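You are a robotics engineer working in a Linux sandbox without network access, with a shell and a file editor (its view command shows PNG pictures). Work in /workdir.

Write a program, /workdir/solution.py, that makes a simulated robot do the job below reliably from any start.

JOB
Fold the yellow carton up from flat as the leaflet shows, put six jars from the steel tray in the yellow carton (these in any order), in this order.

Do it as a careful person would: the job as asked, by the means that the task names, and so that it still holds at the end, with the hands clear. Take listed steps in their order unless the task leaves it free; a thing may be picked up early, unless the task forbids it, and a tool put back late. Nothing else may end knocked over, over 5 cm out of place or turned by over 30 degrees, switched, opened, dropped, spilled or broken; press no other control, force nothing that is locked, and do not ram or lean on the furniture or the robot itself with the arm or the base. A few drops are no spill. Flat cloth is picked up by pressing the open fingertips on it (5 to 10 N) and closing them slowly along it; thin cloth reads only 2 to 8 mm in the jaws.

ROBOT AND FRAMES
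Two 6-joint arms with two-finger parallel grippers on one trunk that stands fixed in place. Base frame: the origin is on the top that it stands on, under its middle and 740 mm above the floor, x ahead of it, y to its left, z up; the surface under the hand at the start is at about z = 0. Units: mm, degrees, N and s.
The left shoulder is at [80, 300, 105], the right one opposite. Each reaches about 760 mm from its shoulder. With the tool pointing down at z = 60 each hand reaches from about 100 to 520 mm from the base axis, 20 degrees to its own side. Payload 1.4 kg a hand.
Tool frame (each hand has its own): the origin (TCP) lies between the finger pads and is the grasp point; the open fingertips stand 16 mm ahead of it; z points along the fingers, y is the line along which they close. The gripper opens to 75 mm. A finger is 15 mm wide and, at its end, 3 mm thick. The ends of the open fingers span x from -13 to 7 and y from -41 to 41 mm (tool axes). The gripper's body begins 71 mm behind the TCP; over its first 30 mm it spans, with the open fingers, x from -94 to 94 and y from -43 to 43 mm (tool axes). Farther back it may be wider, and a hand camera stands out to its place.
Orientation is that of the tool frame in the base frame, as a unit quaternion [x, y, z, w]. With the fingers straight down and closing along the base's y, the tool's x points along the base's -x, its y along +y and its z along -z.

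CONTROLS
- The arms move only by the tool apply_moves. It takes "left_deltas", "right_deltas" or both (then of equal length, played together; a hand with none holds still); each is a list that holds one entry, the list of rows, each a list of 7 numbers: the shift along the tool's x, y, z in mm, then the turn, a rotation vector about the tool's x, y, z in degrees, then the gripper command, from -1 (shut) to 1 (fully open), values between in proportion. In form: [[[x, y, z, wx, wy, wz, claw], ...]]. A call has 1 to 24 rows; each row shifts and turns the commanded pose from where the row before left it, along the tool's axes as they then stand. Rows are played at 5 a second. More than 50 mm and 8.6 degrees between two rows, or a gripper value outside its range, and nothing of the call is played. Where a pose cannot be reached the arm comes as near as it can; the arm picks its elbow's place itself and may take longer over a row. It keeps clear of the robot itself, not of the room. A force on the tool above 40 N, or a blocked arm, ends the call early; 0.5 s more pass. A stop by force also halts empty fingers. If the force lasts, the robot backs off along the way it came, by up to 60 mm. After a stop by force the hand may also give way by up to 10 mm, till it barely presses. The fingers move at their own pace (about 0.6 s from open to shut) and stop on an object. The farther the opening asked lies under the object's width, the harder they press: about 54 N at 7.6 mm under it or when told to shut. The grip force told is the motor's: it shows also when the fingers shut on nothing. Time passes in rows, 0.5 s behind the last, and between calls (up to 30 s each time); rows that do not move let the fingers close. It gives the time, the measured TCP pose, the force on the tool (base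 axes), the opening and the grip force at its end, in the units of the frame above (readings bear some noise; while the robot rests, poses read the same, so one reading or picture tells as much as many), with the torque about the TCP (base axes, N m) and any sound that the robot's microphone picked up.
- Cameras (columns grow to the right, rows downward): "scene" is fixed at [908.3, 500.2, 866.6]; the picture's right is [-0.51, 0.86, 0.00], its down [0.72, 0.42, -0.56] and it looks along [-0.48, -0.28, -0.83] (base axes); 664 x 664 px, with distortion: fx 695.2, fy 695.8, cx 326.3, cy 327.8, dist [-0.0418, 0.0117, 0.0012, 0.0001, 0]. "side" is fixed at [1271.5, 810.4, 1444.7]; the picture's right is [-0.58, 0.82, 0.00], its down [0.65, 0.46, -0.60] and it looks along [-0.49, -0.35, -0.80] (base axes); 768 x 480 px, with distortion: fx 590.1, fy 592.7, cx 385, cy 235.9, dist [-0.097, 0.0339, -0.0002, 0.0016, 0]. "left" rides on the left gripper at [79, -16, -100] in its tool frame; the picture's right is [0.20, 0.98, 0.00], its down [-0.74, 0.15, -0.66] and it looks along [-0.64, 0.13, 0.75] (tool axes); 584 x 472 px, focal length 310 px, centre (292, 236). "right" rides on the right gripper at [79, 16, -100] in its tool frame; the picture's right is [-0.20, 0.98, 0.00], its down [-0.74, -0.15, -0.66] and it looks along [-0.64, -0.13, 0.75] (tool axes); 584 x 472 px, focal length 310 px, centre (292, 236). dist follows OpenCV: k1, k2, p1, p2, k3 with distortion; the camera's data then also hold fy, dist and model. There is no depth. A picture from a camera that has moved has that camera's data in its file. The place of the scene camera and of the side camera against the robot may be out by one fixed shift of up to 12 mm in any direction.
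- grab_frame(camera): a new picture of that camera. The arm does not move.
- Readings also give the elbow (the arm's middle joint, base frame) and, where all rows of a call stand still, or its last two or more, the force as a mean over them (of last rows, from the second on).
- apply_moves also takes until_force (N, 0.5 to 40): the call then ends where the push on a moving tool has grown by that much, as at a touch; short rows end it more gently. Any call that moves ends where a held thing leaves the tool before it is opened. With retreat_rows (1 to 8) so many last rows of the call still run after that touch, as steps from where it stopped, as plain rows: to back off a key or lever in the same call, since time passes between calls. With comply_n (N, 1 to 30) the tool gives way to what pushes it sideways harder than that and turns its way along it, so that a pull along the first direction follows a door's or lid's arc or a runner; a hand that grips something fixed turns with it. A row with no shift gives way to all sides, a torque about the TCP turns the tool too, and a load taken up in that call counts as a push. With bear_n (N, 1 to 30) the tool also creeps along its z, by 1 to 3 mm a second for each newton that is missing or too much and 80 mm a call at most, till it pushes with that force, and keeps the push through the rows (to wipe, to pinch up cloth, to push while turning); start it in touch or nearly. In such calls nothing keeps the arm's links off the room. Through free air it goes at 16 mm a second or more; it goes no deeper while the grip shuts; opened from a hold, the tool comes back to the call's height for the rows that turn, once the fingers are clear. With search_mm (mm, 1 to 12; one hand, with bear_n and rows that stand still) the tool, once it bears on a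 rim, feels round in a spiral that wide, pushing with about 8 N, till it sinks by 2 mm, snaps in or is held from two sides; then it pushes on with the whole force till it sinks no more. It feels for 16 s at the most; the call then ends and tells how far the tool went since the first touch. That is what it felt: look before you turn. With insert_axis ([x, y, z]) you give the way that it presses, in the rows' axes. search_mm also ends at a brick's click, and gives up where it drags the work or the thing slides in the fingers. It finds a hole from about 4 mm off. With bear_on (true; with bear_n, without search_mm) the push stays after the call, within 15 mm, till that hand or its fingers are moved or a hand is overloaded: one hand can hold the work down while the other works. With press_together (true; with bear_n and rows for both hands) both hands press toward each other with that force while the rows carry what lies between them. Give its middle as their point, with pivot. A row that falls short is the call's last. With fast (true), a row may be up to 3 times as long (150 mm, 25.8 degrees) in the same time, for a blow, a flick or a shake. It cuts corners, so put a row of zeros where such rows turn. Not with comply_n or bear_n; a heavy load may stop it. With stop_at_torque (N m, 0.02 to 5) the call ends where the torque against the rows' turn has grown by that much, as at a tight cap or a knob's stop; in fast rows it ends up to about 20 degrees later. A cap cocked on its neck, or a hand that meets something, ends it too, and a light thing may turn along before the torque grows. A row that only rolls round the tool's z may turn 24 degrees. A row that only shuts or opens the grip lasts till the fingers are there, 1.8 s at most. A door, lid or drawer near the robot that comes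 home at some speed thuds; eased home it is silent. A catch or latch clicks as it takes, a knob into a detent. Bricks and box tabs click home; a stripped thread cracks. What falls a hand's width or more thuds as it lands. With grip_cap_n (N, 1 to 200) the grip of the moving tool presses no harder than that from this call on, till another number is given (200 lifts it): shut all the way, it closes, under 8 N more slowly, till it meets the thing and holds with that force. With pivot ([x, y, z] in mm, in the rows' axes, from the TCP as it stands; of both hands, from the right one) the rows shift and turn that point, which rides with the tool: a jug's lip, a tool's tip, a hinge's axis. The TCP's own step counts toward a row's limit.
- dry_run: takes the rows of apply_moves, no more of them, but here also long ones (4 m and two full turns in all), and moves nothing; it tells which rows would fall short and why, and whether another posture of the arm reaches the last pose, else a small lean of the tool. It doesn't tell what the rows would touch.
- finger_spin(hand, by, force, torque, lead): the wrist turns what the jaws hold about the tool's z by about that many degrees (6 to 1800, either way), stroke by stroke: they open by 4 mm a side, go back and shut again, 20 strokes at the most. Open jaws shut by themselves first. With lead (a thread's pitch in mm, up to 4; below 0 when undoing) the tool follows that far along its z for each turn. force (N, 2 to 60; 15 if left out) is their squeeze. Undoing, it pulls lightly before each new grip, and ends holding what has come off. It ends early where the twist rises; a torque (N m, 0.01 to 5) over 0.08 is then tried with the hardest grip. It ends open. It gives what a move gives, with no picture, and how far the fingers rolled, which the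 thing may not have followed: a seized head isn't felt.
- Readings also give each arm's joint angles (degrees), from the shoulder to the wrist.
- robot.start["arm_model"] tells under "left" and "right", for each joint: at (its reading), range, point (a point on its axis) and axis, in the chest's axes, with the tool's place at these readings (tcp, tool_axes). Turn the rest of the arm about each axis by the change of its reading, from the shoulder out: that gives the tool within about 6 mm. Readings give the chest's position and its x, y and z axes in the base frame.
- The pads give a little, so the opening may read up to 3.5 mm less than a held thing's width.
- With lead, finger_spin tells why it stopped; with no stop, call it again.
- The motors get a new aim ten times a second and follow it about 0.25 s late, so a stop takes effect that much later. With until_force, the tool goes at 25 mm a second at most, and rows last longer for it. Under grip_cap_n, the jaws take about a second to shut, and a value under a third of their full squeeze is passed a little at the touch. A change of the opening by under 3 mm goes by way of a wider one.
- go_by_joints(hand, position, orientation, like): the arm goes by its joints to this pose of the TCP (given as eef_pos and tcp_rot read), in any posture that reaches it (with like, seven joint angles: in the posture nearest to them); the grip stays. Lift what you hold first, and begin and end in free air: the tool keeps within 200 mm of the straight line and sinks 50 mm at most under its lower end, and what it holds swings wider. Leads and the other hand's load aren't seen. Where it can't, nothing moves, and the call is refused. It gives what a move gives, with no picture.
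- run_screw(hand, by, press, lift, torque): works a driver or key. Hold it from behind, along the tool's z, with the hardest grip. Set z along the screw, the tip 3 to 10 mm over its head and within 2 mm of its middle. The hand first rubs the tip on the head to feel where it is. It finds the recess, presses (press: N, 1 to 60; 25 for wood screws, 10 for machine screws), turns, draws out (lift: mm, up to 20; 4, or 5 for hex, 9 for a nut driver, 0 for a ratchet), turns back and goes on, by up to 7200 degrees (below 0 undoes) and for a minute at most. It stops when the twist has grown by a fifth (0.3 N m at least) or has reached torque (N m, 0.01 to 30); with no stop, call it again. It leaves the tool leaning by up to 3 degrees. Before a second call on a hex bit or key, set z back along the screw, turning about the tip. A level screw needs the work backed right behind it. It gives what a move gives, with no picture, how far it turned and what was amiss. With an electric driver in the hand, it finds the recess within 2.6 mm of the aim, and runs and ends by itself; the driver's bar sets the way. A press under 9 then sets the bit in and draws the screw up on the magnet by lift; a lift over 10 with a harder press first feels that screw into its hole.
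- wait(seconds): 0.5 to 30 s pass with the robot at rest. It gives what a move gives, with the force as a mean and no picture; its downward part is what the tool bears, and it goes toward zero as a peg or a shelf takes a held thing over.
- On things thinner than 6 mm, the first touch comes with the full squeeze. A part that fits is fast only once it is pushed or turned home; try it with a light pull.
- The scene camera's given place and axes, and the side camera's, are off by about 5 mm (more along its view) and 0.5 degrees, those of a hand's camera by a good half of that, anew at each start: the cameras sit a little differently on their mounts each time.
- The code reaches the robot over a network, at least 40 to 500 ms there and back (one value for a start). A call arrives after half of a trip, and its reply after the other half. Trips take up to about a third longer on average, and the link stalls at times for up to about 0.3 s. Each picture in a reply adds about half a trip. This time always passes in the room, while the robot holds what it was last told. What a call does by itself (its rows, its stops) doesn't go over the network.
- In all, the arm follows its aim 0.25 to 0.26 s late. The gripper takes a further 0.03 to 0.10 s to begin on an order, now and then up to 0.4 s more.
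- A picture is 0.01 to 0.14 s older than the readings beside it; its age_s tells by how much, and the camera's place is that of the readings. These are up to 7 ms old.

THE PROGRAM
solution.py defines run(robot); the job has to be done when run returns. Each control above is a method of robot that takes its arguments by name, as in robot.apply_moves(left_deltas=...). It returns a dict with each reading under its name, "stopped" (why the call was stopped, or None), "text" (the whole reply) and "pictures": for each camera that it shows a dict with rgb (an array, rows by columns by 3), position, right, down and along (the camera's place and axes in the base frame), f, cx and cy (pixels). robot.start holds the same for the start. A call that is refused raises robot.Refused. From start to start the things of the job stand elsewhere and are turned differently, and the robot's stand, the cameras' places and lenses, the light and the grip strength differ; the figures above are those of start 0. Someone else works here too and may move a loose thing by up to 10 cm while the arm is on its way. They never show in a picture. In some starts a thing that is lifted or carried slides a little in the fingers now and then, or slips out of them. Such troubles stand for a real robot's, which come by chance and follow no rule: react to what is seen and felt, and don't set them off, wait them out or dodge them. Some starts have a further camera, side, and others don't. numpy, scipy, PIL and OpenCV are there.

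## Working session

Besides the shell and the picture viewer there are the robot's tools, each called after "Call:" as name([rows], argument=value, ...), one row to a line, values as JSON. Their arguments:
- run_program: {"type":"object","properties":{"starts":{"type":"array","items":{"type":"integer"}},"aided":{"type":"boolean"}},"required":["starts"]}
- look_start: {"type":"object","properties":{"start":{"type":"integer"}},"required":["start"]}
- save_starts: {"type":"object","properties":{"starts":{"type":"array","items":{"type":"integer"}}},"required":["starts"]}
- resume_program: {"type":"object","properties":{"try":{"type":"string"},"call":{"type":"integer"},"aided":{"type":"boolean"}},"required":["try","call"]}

Start 0 reads:
clock: 0.0
left_eef_pos: [397.4, 296.7, 112.3]
left_tcp_rot: [0.0, 1.0, -0.003, -0.011]
left_contact_force: [-0.5, 0.4, 0.0]
left_torque: [-0.03, 0.02, 0.01]
left_finger_gap: 74.9
left_grasp_force: 0.0
left_joint angles: [0.4, 25.6, 0.0, 76.2, 79.3, 89.7, 0.4]
left_elbow: [194.8, 296.6, 342.0]
right_eef_pos: [398.0, -296.5, 119.4]
right_tcp_rot: [0.0, 1.0, 0.003, -0.017]
right_contact_force: [-0.1, 0.5, -0.3]
right_torque: [0.02, 0.03, -0.01]
right_finger_gap: 75.3
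right_grasp_force: 0.1
right_joint angles: [0.4, 26.6, 0.0, 73.3, 82.1, 89.7, 0.4]
right_elbow: [196.9, -300.4, 341.1]
chest position: [-0.1, 0.1, 105.0]
chest axes: [[1.0, 0.0, 0.0], [0.0, 1.0, 0.0], [0.0, 0.0, 1.0]]
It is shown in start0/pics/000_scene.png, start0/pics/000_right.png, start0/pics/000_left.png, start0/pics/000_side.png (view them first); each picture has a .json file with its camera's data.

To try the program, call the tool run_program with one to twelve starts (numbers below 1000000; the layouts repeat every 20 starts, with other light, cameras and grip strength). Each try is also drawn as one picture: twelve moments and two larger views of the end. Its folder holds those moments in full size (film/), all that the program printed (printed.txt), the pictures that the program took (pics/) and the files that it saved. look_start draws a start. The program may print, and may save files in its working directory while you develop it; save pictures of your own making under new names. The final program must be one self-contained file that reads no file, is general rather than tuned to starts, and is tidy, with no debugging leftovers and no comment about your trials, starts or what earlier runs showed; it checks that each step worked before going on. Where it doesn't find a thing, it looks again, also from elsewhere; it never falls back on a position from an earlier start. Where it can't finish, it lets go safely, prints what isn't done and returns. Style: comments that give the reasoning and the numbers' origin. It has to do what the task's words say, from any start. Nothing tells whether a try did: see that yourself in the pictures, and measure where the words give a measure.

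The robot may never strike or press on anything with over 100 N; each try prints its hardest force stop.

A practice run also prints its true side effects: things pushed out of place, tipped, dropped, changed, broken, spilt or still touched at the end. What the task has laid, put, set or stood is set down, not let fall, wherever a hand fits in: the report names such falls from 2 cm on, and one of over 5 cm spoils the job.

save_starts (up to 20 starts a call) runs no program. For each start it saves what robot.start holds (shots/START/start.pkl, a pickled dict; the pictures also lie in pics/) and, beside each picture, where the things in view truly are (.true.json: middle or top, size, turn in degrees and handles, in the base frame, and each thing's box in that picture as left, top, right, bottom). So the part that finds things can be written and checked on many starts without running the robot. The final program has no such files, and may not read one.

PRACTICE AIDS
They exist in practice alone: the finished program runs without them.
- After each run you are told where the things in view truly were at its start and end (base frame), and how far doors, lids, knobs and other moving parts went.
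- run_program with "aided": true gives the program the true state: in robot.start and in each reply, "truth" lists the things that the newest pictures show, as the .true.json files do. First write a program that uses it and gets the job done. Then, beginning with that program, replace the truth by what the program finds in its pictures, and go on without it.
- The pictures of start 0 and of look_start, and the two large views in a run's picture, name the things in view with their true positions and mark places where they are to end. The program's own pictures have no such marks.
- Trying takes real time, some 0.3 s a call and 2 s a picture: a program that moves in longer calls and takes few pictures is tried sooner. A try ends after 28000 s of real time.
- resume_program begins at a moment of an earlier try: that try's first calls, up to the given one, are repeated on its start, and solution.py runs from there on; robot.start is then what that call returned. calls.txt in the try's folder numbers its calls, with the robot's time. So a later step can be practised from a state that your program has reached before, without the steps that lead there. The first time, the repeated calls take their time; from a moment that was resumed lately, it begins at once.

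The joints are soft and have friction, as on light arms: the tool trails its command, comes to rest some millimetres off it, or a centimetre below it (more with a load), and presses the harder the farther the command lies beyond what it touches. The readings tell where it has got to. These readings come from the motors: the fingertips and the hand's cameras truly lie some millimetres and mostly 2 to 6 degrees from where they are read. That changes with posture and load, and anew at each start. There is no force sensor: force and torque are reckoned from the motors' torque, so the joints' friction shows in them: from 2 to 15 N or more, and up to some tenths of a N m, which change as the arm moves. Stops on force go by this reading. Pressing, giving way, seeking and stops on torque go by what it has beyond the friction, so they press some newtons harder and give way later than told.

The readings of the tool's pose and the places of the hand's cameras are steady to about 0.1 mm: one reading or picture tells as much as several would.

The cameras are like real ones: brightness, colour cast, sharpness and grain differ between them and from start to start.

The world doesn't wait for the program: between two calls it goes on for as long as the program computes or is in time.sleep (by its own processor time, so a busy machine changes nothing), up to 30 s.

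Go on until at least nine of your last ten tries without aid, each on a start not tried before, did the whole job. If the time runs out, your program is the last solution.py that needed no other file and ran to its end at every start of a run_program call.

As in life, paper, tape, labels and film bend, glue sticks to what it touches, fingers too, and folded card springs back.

```bash
cd /workdir; ls -laR . | head -60; cat start0/pics/*.json; nproc; free -g; python3 -c "import numpy, scipy, cv2, PIL; print(numpy.__version__, scipy.__version__, cv2.__version__, PIL.__version__)"; python3 --version
```

```text
.:
total 16
drwxr-xr-x  4 agent agent 4096 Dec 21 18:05 .
drwxr-xr-x 22 root  root  4096 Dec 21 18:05 ..
drwxr-xr-x  2 agent agent 4096 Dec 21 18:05 pics
drwxr-xr-x  3 agent agent 4096 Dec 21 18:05 start0

./pics:
total 8
drwxr-xr-x 2 agent agent 4096 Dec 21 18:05 .
drwxr-xr-x 4 agent agent 4096 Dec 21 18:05 ..

./start0:
total 12
drwxr-xr-x 3 agent agent 4096 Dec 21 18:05 .
drwxr-xr-x 4 agent agent 4096 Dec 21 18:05 ..
drwxr-xr-x 2 agent agent 4096 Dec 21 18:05 pics

./start0/pics:
total 1824
drwxr-xr-x 2 agent agent   4096 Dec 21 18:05 .
drwxr-xr-x 3 agent agent   4096 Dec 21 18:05 ..
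-rw-r--r-- 1 agent agent    195 Jan  1  1970 000_left.json
-rw-r--r-- 1 agent agent 361200 Jan  1  1970 000_left.png
-rw-r--r-- 1 agent agent    198 Jan  1  1970 000_right.json
-rw-r--r-- 1 agent agent 299868 Jan  1  1970 000_right.png
-rw-r--r-- 1 agent agent    270 Jan  1  1970 000_scene.json
-rw-r--r-- 1 agent agent 606885 Jan  1  1970 000_scene.png
-rw-r--r-- 1 agent agent    275 Jan  1  1970 000_side.json
-rw-r--r-- 1 agent agent 561170 Jan  1  1970 000_side.png
{"position": [321.1, 280.0, 213.4], "right": [-0.2046, 0.9788, -0.0008], "down": [0.7506, 0.1574, 0.6416], "along": [0.6283, 0.1307, -0.767], "f": 309.8, "cx": 292.0, "cy": 236.0, "age_s": 0.035}{"position": [323.4, -280.8, 222.8], "right": [0.2021, 0.9794, -0.0018], "down": [0.7601, -0.1557, 0.6309], "along": [0.6176, -0.1289, -0.7758], "f": 309.8, "cx": 292.0, "cy": 236.0, "age_s": 0.035}{"position": [908.3, 500.2, 866.6], "right": [-0.5081, 0.8613, 0.0], "down": [0.7165, 0.4227, -0.555], "along": [-0.478, -0.282, -0.8319], "f": 695.2, "cx": 326.3, "cy": 327.8, "fy": 695.8, "dist": [-0.0418, 0.0117, 0.0012, 0.0001, 0], "model": "radial", "age_s": 0.031}{"position": [1271.5, 810.4, 1444.7], "right": [-0.5778, 0.8162, 0.0], "down": [0.6503, 0.4603, -0.6044], "along": [-0.4933, -0.3492, -0.7967], "f": 590.1, "cx": 385.0, "cy": 235.9, "fy": 592.7, "dist": [-0.097, 0.0339, -0.0002, 0.0016, 0], "model": "radial", "age_s": 0.054}2
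               total        used        free      shared  buff/cache   available
Mem:               3           0           3           0           0           3
Swap:              0           0           0
2.3.5 1.16.1 4.12.0 12.3.0
Python 3.13.15
```

View /workdir/start0/pics/000_scene.png

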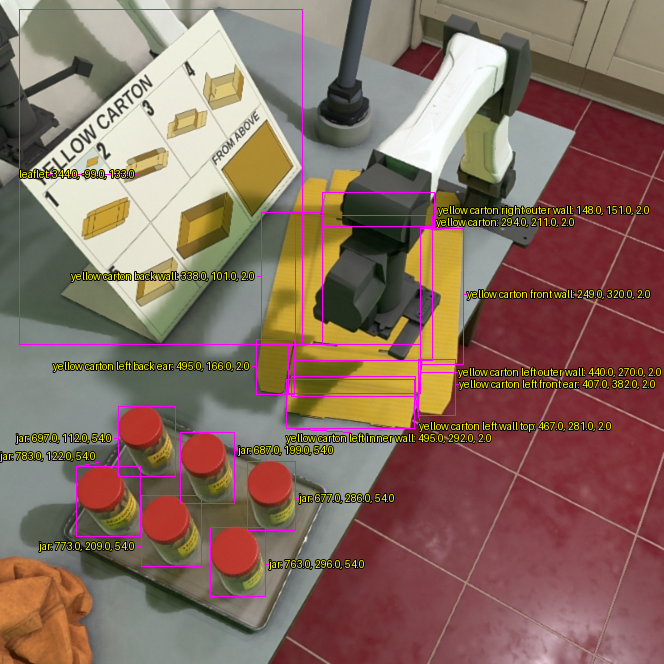

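View /workdir/start0/pics/000_right.png

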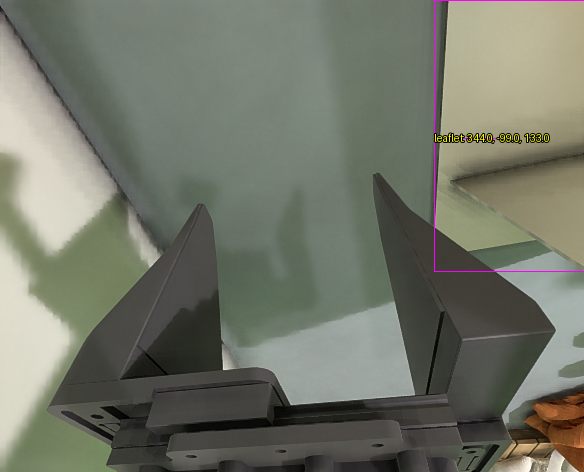

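View /workdir/start0/pics/000_left.png

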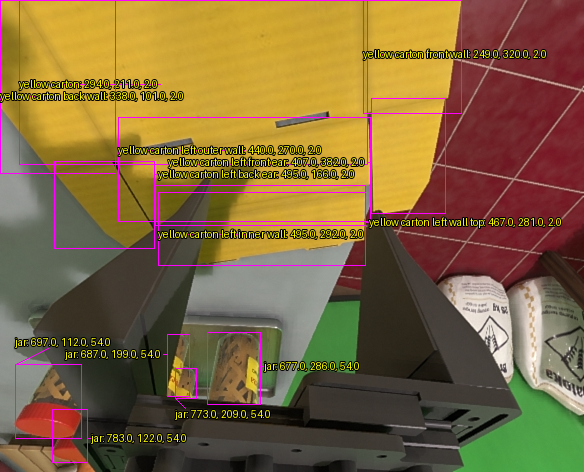

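View /workdir/start0/pics/000_side.png

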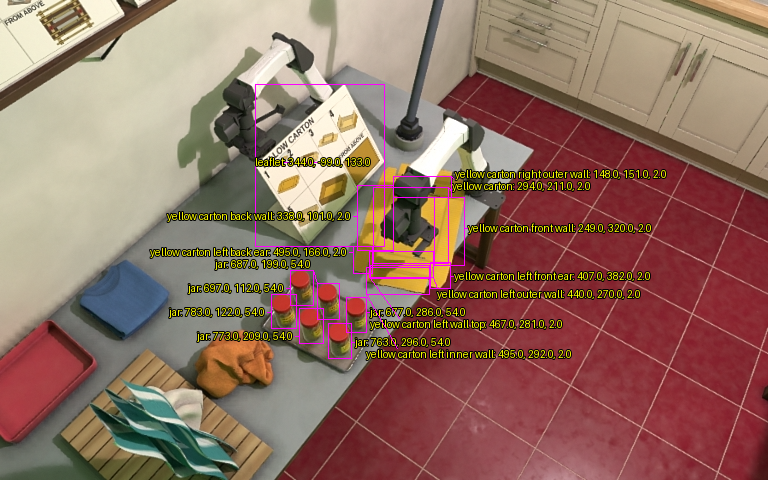

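Call:
save_starts(starts=[0,1,2,3,4,5,6,7,8,9,10,11,12,13,14,15,16,17,18,19])

```text
shots/0: start.pkl, pics/000_scene.true.json, pics/000_right.true.json, pics/000_left.true.json, pics/000_side.true.json
shots/1: start.pkl, pics/000_scene.true.json, pics/000_right.true.json, pics/000_left.true.json, pics/000_side.true.json
shots/2: start.pkl, pics/000_scene.true.json, pics/000_right.true.json, pics/000_left.true.json, pics/000_side.true.json
shots/3: start.pkl, pics/000_scene.true.json, pics/000_right.true.json, pics/000_left.true.json, pics/000_side.true.json
shots/4: start.pkl, pics/000_scene.true.json, pics/000_right.true.json, pics/000_left.true.json, pics/000_side.true.json
shots/5: start.pkl, pics/000_scene.true.json, pics/000_right.true.json, pics/000_left.true.json, pics/000_side.true.json
shots/6: start.pkl, pics/000_scene.true.json, pics/000_right.true.json, pics/000_left.true.json, pics/000_side.true.json
shots/7: start.pkl, pics/000_scene.true.json, pics/000_right.true.json, pics/000_left.true.json, pics/000_side.true.json
shots/8: start.pkl, pics/000_scene.true.json, pics/000_right.true.json, pics/000_left.true.json, pics/000_side.true.json
shots/9: start.pkl, pics/000_scene.true.json, pics/000_right.true.json, pics/000_left.true.json, pics/000_side.true.json
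shots/10: start.pkl, pics/000_scene.true.json, pics/000_right.true.json, pics/000_left.true.json, pics/000_side.true.json
shots/11: start.pkl, pics/000_scene.true.json, pics/000_right.true.json, pics/000_left.true.json, pics/000_side.true.json
shots/12: start.pkl, pics/000_scene.true.json, pics/000_right.true.json, pics/000_left.true.json, pics/000_side.true.json
shots/13: start.pkl, pics/000_scene.true.json, pics/000_right.true.json, pics/000_left.true.json, pics/000_side.true.json
shots/14: start.pkl, pics/000_scene.true.json, pics/000_right.true.json, pics/000_left.true.json, pics/000_side.true.json
shots/15: start.pkl, pics/000_scene.true.json, pics/000_right.true.json, pics/000_left.true.json, pics/000_side.true.json
shots/16: start.pkl, pics/000_scene.true.json, pics/000_right.true.json, pics/000_left.true.json, pics/000_side.true.json
shots/17: start.pkl, pics/000_scene.true.json, pics/000_right.true.json, pics/000_left.true.json, pics/000_side.true.json
shots/18: start.pkl, pics/000_scene.true.json, pics/000_right.true.json, pics/000_left.true.json, pics/000_side.true.json
shots/19: start.pkl, pics/000_scene.true.json, pics/000_right.true.json, pics/000_left.true.json, pics/000_side.true.json
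```

```bash
cd /workdir; ls shots/0 shots/0/pics; cat shots/0/pics/000_scene.true.json; echo; cat shots/0/pics/000_side.true.json | head -c 3000; python3 -c "
import pickle
d=pickle.load(open('shots/0/start.pkl','rb'))
for k,v in d.items():
    if k=='pictures':
        for c,p in v.items(): print(c,{a:(b if a!='rgb' else b.shape) for a,b in p.items()})
    else: print(k,v)
"
```

```text
shots/0:
pics
start.pkl

shots/0/pics:
000_left.json
000_left.png
000_left.true.json
000_right.json
000_right.png
000_right.true.json
000_scene.json
000_scene.png
000_scene.true.json
000_side.json
000_side.png
000_side.true.json
{"time_s": 0.0, "things": [{"name": "yellow carton", "centre": [294.0, 211.0, 2.0], "size": [261.0, 183.0, 3.0], "yaw": -158.0, "tilt": 0, "foot_top_z": [0.0, 3.0], "box": [295, 215, 432, 360]}, {"name": "jar", "centre": [773.0, 209.0, 54.0], "size": [52.0, 52.0, 100.0], "yaw": -154.0, "tilt": 0, "foot_top_z": [4.0, 104.0], "box": [141, 495, 201, 566]}, {"name": "jar", "centre": [687.0, 199.0, 54.0], "size": [52.0, 52.0, 100.0], "yaw": -170.0, "tilt": 0, "foot_top_z": [4.0, 104.0], "box": [180, 432, 234, 503]}, {"name": "jar", "centre": [763.0, 296.0, 54.0], "size": [52.0, 52.0, 100.0], "yaw": -162.0, "tilt": 0, "foot_top_z": [4.0, 104.0], "box": [210, 527, 265, 596]}, {"name": "jar", "centre": [677.0, 286.0, 54.0], "size": [52.0, 52.0, 100.0], "yaw": -179.0, "tilt": 0, "foot_top_z": [4.0, 104.0], "box": [247, 461, 295, 530]}, {"name": "jar", "centre": [697.0, 112.0, 54.0], "size": [52.0, 52.0, 100.0], "yaw": -165.0, "tilt": 0, "foot_top_z": [4.0, 104.0], "box": [118, 406, 175, 476]}, {"name": "jar", "centre": [783.0, 122.0, 54.0], "size": [52.0, 52.0, 100.0], "yaw": 173.0, "tilt": 0, "foot_top_z": [4.0, 104.0], "box": [76, 466, 140, 536]}, {"name": "yellow carton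 left outer wall", "centre": [440.0, 270.0, 2.0], "moves": "turns", "axis": [0.38, -0.93, 0.0], "pivot": [415.0, 260.0, 2.0], "now": 0.0, "shut_open": [90.0, 0.0], "box": [288, 344, 420, 393]}, {"name": "yellow carton left wall top", "centre": [467.0, 281.0, 2.0], "moves": "turns", "axis": [0.38, -0.93, 0.0], "pivot": [464.0, 280.0, 2.0], "now": 0.0, "shut_open": [90.0, 0.0], "box": [291, 376, 415, 396]}, {"name": "yellow carton left front ear", "centre": [407.0, 382.0, 2.0], "handles": [[443.0, 393.0, 2.0]], "moves": "turns", "axis": [0.38, -0.93, 0.0], "pivot": [367.0, 369.0, 2.0], "now": 0.0, "shut_open": [90.0, 0.0], "box": [418, 359, 455, 415]}, {"name": "yellow carton left inner wall", "centre": [495.0, 292.0, 2.0], "handles": [[512.0, 299.0, 2.0]], "moves": "turns", "axis": [0.38, -0.93, 0.0], "pivot": [470.0, 282.0, 2.0], "now": 0.0, "shut_open": [90.0, 0.0], "box": [286, 379, 414, 428]}, {"name": "yellow carton front wall", "centre": [249.0, 320.0, 2.0], "moves": "turns", "axis": [0.93, 0.38, 0.0], "pivot": [259.0, 295.0, 2.0], "now": 0.0, "shut_open": [90.0, 0.0], "box": [420, 228, 463, 364]}, {"name": "yellow carton left back ear", "centre": [495.0, 166.0, 2.0], "handles": [[528.0, 184.0, 2.0]], "moves": "turns", "axis": [0.38, -0.93, 0.0], "pivot": [457.0, 149.0, 2.0], "now": 0.0, "shut_open": [90.0, 0.0], "box": [256, 339, 294, 394]}, {"name": "leaflet", "centre": [344.0, -99.0, 133.0], "size": [420.0, 193.0, 265.0], "yaw": -178.0, "tilt": 0, "foot_top_z": [0.0, 265.0], "box": [19, 9, 302, 344]}, {"name": "yellow carton back wall", "centre": [338.0, 101.0, 2.0], "moves": "turns", "axis": [-0.93, -0.38, 0.0], "pivot": [328.0, 126.0, 2.0], "now": 0.0, "shut_open": [90.0, 0.0], "box": [261, 212, 322, 344]}, {"name": "yellow carton right outer wall", "centre": [148.0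, 151.0, 2.0], "moves": "turns", "axis": [-0.38, 0.93, 0.0], "pivot": [173.0, 161.0, 2.0], "now": 0.0, "shut_open": [90.0, 0.0], "box": [322, 192, 434, 226]}]}
{"time_s": 0.0, "things": [{"name": "yellow carton", "centre": [294.0, 211.0, 2.0], "size": [261.0, 183.0, 3.0], "yaw": -158.0, "tilt": 0, "foot_top_z": [0.0, 3.0], "box": [373, 187, 448, 263]}, {"name": "jar", "centre": [773.0, 209.0, 54.0], "size": [52.0, 52.0, 100.0], "yaw": -154.0, "tilt": 0, "foot_top_z": [4.0, 104.0], "box": [299, 308, 323, 343]}, {"name": "jar", "centre": [687.0, 199.0, 54.0], "size": [52.0, 52.0, 100.0], "yaw": -170.0, "tilt": 0, "foot_top_z": [4.0, 104.0], "box": [317, 283, 339, 319]}, {"name": "jar", "centre": [763.0, 296.0, 54.0], "size": [52.0, 52.0, 100.0], "yaw": -162.0, "tilt": 0, "foot_top_z": [4.0, 104.0], "box": [328, 323, 351, 358]}, {"name": "jar", "centre": [677.0, 286.0, 54.0], "size": [52.0, 52.0, 100.0], "yaw": -179.0, "tilt": 0, "foot_top_z": [4.0, 104.0], "box": [346, 297, 366, 332]}, {"name": "jar", "centre": [697.0, 112.0, 54.0], "size": [52.0, 52.0, 100.0], "yaw": -165.0, "tilt": 0, "foot_top_z": [4.0, 104.0], "box": [290, 270, 313, 305]}, {"name": "jar", "centre": [783.0, 122.0, 54.0], "size": [52.0, 52.0, 100.0], "yaw": 173.0, "tilt": 0, "foot_top_z": [4.0, 104.0], "box": [271, 294, 296, 328]}, {"name": "yellow carton left outer wall", "centre": [440.0, 270.0, 2.0], "moves": "turns", "axis": [0.38, -0.93, 0.0], "pivot": [415.0, 260.0, 2.0], "now": 0.0, "shut_open": [90.0, 0.0], "box": [369, 251, 433, 277]}, {"name": "yellow carton left wall top", "centre": [467.0, 281.0, 2.0], "moves": "turns", "axis": [0.38, -0.93, 0.0], "pivot": [464.0, 280.0, 2.0], "now": 0.0, "shut_open": [90.0, 0.0], "box": [370, 265, 429, 278]}, {"name": "yellow carton left front ear", "centre":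 [407.0, 382.0, 2.0], "handles": [[443.0, 393.0, 2.0]], "moves": "turns", "axis": [0.38, -0.93, 0.0], "pivot": [367.0, 369.0, 2.0], "now": 0.0, "shut_open": [90.0, 0.0], "box": [430, 262, 450, 288]}, {"name": "yellow carton left inner wall", "centre": [495.0, 292.0, 2.0], "handles": [[512.0, 299.0, 2.0]], "moves": "turns", "axis": [0.38, -0.93, 0.0], "pivot": [470.0, 282.0, 2.0], "now": 0.0, "shut_open": [90.0, 0.0], "box": [366, 267, 429, 294]}, {"name": "yellow carton front wall", "centre": [249.0, 320.0, 2.0], "moves": "turns", "axis": [0.93, 0.38, 0.0], "pivot": [259.0, 295.0, 2.0], "now": 0.0, "shut_open": [90.0, 0.0], "box": [434, 197, 464, 265]}, {"name": "yellow carton left back ear", "centre": [495.0, 166.0, 2.0], "handles": [[528.0, 184.0, 2.0]], "moves": "turns", "axis": [0.38, -0.93, 0.0], "pivot": [457.0, 149.0, 2.0], "now": 0.0, "shut_open": [90.0, 0.0], "box": [353, 246, 372, 273]}, {"name": "leaflet", "centre": [344.0, -99.0, 133.0], "size": [420.0, 193.0, 265.0], "yaw": -178.0, "tilt": 0, "foot_top_z": [0.0, 265.0], "box": [255, 84, 384, 246]}, {"name": "yellow carton back wall", "centre": [338.0, 101.0, 2.0], "moves": "turns", "axis": [-0.93, -0.38, 0.0], "pivot": [328.0, 126.0, 2.0], "now": 0.0, "shut_open": [90.0, 0.0], "box": [357, 185, 393, 250]}, {"name": "yellow carton right outer wall", "centre": [148.0, 151.0, stopped None
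text clock: 0.0
left_eef_pos: [397.4, 296.7, 112.3]
left_tcp_rot: [0.0, 1.0, -0.003, -0.011]
left_contact_force: [-0.5, 0.4, 0.0]
left_torque: [-0.03, 0.02, 0.01]
left_finger_gap: 74.9
left_grasp_force: 0.0
left_joint angles: [0.4, 25.6, 0.0, 76.2, 79.3, 89.7, 0.4]
left_elbow: [194.8, 296.6, 342.0]
right_eef_pos: [398.0, -296.5, 119.4]
right_tcp_rot: [0.0, 1.0, 0.003, -0.017]
right_contact_force: [-0.1, 0.5, -0.3]
right_torque: [0.02, 0.03, -0.01]
right_finger_gap: 75.3
right_grasp_force: 0.1
right_joint angles: [0.4, 26.6, 0.0, 73.3, 82.1, 89.7, 0.4]
right_elbow: [196.9, -300.4, 341.1]
chest position: [-0.1, 0.1, 105.0]
chest axes: [[1.0, 0.0, 0.0], [0.0, 1.0, 0.0], [0.0, 0.0, 1.0]]
clock 0.0
left_eef_pos [397.4, 296.7, 112.3]
left_tcp_rot [0.0, 1.0, -0.003, -0.011]
left_contact_force [-0.5, 0.4, 0.0]
left_torque [-0.03, 0.02, 0.01]
left_finger_gap 74.9
left_grasp_force 0.0
left_joint angles [0.4, 25.6, 0.0, 76.2, 79.3, 89.7, 0.4]
left_elbow [194.8, 296.6, 342.0]
right_eef_pos [398.0, -296.5, 119.4]
right_tcp_rot [0.0, 1.0, 0.003, -0.017]
right_contact_force [-0.1, 0.5, -0.3]
right_torque [0.02, 0.03, -0.01]
right_finger_gap 75.3
right_grasp_force 0.1
right_joint angles [0.4, 26.6, 0.0, 73.3, 82.1, 89.7, 0.4]
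right_elbow [196.9, -300.4, 341.1]
chest position [-0.1, 0.1, 105.0]
chest axes [[1.0, 0.0, 0.0], [0.0, 1.0, 0.0], [0.0, 0.0, 1.0]]
scene {'position': array([908.3, 500.2, 866.6]), 'right': array([-0.5081,  0.8613,  0.    ]), 'down': array([ 0.7165,  0.4227, -0.555 ]), 'along': array([-0.478 , -0.282 , -0.8319]), 'f': 695.2, 'cx': 326.3, 'cy': 327.8, 'fy': 695.8, 'dist': array([-0.0418,  0.0117,  0.0012,  0.0001,  0.    ]), 'model': 'radial', 'age_s': 0.031, 'rgb': (664, 664, 3)}
right {'position': array([ 323.4, -280.8,  222.8]), 'right': array([ 0.2021,  0.9794, -0.0018]), 'down': array([ 0.7601, -0.1557,  0.6309]), 'along': array([ 0.6176, -0.1289, -0.7758]), 'f': 309.8, 'cx': 292.0, 'cy': 236.0, 'age_s': 0.035, 'rgb': (472, 584, 3)}
left {'position': array([321.1, 280. , 213.4]), 'right': array([-2.046e-01,  9.788e-01, -8.000e-04]), 'down': array([0.7506, 0.1574, 0.6416]), 'along': array([ 0.6283,  0.1307, -0.767 ]), 'f': 309.8, 'cx': 292.0, 'cy': 236.0, 'age_s': 0.035, 'rgb': (472, 584, 3)}
side {'position': array([1271.5,  810.4, 1444.7]), 'right': array([-0.5778,  0.8162,  0.    ]), 'down': array([ 0.6503,  0.4603, -0.6044]), 'along': array([-0.4933, -0.3492, -0.7967]), 'f': 590.1, 'cx': 385.0, 'cy': 235.9, 'fy': 592.7, 'dist': array([-0.097 ,  0.0339, -0.0002,  0.0016,  0.    ]), 'model': 'radial', 'age_s': 0.054, 'rgb': (480, 768, 3)}
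arm_model {'left': {'at': [0.39, 25.6, 0.0, 76.25, 79.31, 89.73, 0.44], 'range': [[-148.0, 173.0], [-88.0, 118.0], [0.0, 0.0], [2.0, 175.0], [-88.0, 88.0], [2.0, 178.0], [-118.0, 118.0]], 'point': [[60.0, 300.0, -40.9], [80.0, 299.8, 0.0], [80.0, 299.8, 0.0], [194.1, 299.1, 238.1], [446.1, 297.3, 246.6], [484.1, 297.1, 171.8], [443.9, 297.2, 137.3]], 'axis': [[0.0, 0.0, -1.0], [0.0069, 1.0, 0.0], [0.0, 0.0, 0.0], [0.0069, 1.0, 0.0], [0.0069, 1.0, 0.0], [0.9998, -0.0069, -0.0202], [0.0202, 0.0045, 0.9998]], 'slides': [False, False, False, False, False, False, False], 'tcp': [397.3, 296.6, 7.2], 'tool_axes': [[-0.9998, -0.0007, 0.0202], [-0.0008, 1.0, -0.0045], [-0.0202, -0.0045, -0.9998]]}, 'right': {'at': [0.38, 26.62, 0.0, 73.29, 82.06, 89.68, 0.38], 'range': [[-148.0, 173.0], [-88.0, 118.0], [0.0, 0.0], [2.0, 175.0], [-88.0, 88.0], [2.0, 178.0], [-118.0, 118.0]], 'point': [[60.0, -300.0, -40.9], [80.0, -299.8, 0.0], [80.0, -299.8, 0.0], [198.3, -299.1, 236.1], [449.9, -297.4, 253.0], [486.9, -297.2, 177.7], [446.2, -297.2, 143.8]], 'axis': [[0.0, 0.0, 1.0], [-0.0066, 1.0, 0.0], [0.0, 0.0, 0.0], [-0.0066, 1.0, 0.0], [-0.0066, 1.0, 0.0], [-0.9994, -0.0066, 0.0344], [-0.0344, 0.0053, -0.9994]], 'slides': [False, False, False, False, False, False, False], 'tcp': [397.7, -296.5, 14.4], 'tool_axes': [[-0.9994, -0.0001, 0.0344], [0.0001, 1.0, 0.0053], [-0.0344, 0.0053, -0.9994]]}}
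```

```bash
cd /workdir; mkdir -p v; python3 -c "
import pickle, numpy as np, cv2
ims=[]
for s in range(20):
    d=pickle.load(open(f'shots/{s}/start.pkl','rb'))
    print(s, {c:p['rgb'].shape for c,p in d['pictures'].items()}, d['left_eef_pos'], d['right_eef_pos'], d['pictures']['scene']['position'])
    im=d['pictures']['scene']['rgb'][:,:,::-1].copy()
    im=cv2.resize(im,(500,500),interpolation=cv2.INTER_AREA)
    cv2.putText(im,str(s),(5,30),0,1,(0,0,255),2)
    ims.append(im)
for k in range(0,20,6):
    g=ims[k:k+6]
    while len(g)<6: g.append(np.zeros_like(ims[0]))
    cv2.imwrite(f'v/m{k//6}.png',np.vstack([np.hstack(g[:3]),np.hstack(g[3:])]))
"
```

```text
0 {'scene': (664, 664, 3), 'right': (472, 584, 3), 'left': (472, 584, 3), 'side': (480, 768, 3)} [397.4, 296.7, 112.3] [398.0, -296.5, 119.4] [908.3 500.2 866.6]
1 {'scene': (664, 664, 3), 'right': (472, 584, 3), 'left': (472, 584, 3), 'side': (480, 768, 3)} [398.4, 296.4, 112.2] [399.2, -296.6, 118.8] [1008.3  550.1 1188.9]
2 {'scene': (664, 664, 3), 'right': (472, 584, 3), 'left': (472, 584, 3), 'side': (480, 768, 3)} [397.6, 296.4, 112.4] [398.7, -296.7, 118.8] [948.5 394.8 823. ]
3 {'scene': (664, 664, 3), 'right': (472, 584, 3), 'left': (472, 584, 3), 'side': (480, 768, 3)} [398.7, 296.0, 111.0] [399.4, -296.6, 118.9] [1253.4  362.7  669.1]
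4 {'scene': (664, 664, 3), 'right': (472, 584, 3), 'left': (472, 584, 3), 'side': (480, 768, 3)} [398.9, 296.4, 109.0] [398.4, -296.9, 120.0] [1067.   399.6  794.8]
5 {'scene': (664, 664, 3), 'right': (472, 584, 3), 'left': (472, 584, 3), 'side': (480, 768, 3)} [397.8, 296.3, 112.3] [398.5, -296.2, 118.9] [866.3 553.2 912.1]
6 {'scene': (664, 664, 3), 'right': (472, 584, 3), 'left': (472, 584, 3), 'side': (480, 768, 3)} [397.2, 296.5, 112.0] [398.9, -296.6, 118.9] [1176.2  655.5  670.8]
7 {'scene': (664, 664, 3), 'right': (472, 584, 3), 'left': (472, 584, 3), 'side': (480, 768, 3)} [395.9, 296.1, 117.3] [398.9, -296.4, 118.9] [1043.6  512.4  797.8]
8 {'scene': (664, 664, 3), 'right': (472, 584, 3), 'left': (472, 584, 3), 'side': (480, 768, 3)} [393.8, 296.4, 124.9] [397.7, -297.0, 126.4] [1100.2  498.8  779.1]
9 {'scene': (664, 664, 3), 'right': (472, 584, 3), 'left': (472, 584, 3), 'side': (480, 768, 3)} [397.4, 296.4, 129.1] [398.5, -295.9, 125.8] [1080.4  -77.6  746.7]
10 {'scene': (664, 664, 3), 'right': (472, 584, 3), 'left': (472, 584, 3), 'side': (480, 768, 3)} [397.8, 296.4, 130.6] [397.7, -296.0, 126.4] [1159.4  521.2  650.9]
11 {'scene': (664, 664, 3), 'right': (472, 584, 3), 'left': (472, 584, 3), 'side': (480, 768, 3)} [398.2, 296.2, 112.4] [398.4, -296.5, 118.9] [1024.1  441.2  704.3]
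12 {'scene': (664, 664, 3), 'right': (472, 584, 3), 'left': (472, 584, 3), 'side': (480, 768, 3)} [396.0, 296.5, 109.0] [399.6, -296.3, 118.7] [1122.   139.7  767.8]
13 {'scene': (664, 664, 3), 'right': (472, 584, 3), 'left': (472, 584, 3), 'side': (480, 768, 3)} [398.2, 296.9, 112.8] [397.7, -296.2, 120.0] [1156.1  490.9  663.5]
14 {'scene': (664, 664, 3), 'right': (472, 584, 3), 'left': (472, 584, 3), 'side': (480, 768, 3)} [398.2, 296.4, 109.6] [398.4, -296.3, 118.3] [1432.2  238.6  984.1]
15 {'scene': (664, 664, 3), 'right': (472, 584, 3), 'left': (472, 584, 3), 'side': (480, 768, 3)} [393.4, 296.7, 118.1] [394.9, -296.5, 124.4] [1119.1  743.5  939.2]
16 {'scene': (664, 664, 3), 'right': (472, 584, 3), 'left': (472, 584, 3), 'side': (480, 768, 3)} [396.6, 296.4, 112.2] [398.2, -296.5, 119.0] [1051.7  375.9  838.8]
17 {'scene': (664, 664, 3), 'right': (472, 584, 3), 'left': (472, 584, 3), 'side': (480, 768, 3)} [396.8, 296.3, 122.1] [396.7, -296.2, 128.0] [1172.6  860.2  922.3]
18 {'scene': (664, 664, 3), 'right': (472, 584, 3), 'left': (472, 584, 3), 'side': (480, 768, 3)} [397.4, 296.8, 108.4] [400.7, -296.2, 116.4] [936.8 488.2 756.2]
19 {'scene': (664, 664, 3), 'right': (472, 584, 3), 'left': (472, 584, 3), 'side': (480, 768, 3)} [397.4, 296.2, 112.2] [398.9, -296.6, 119.1] [1331.  -234.9 1048.9]
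```

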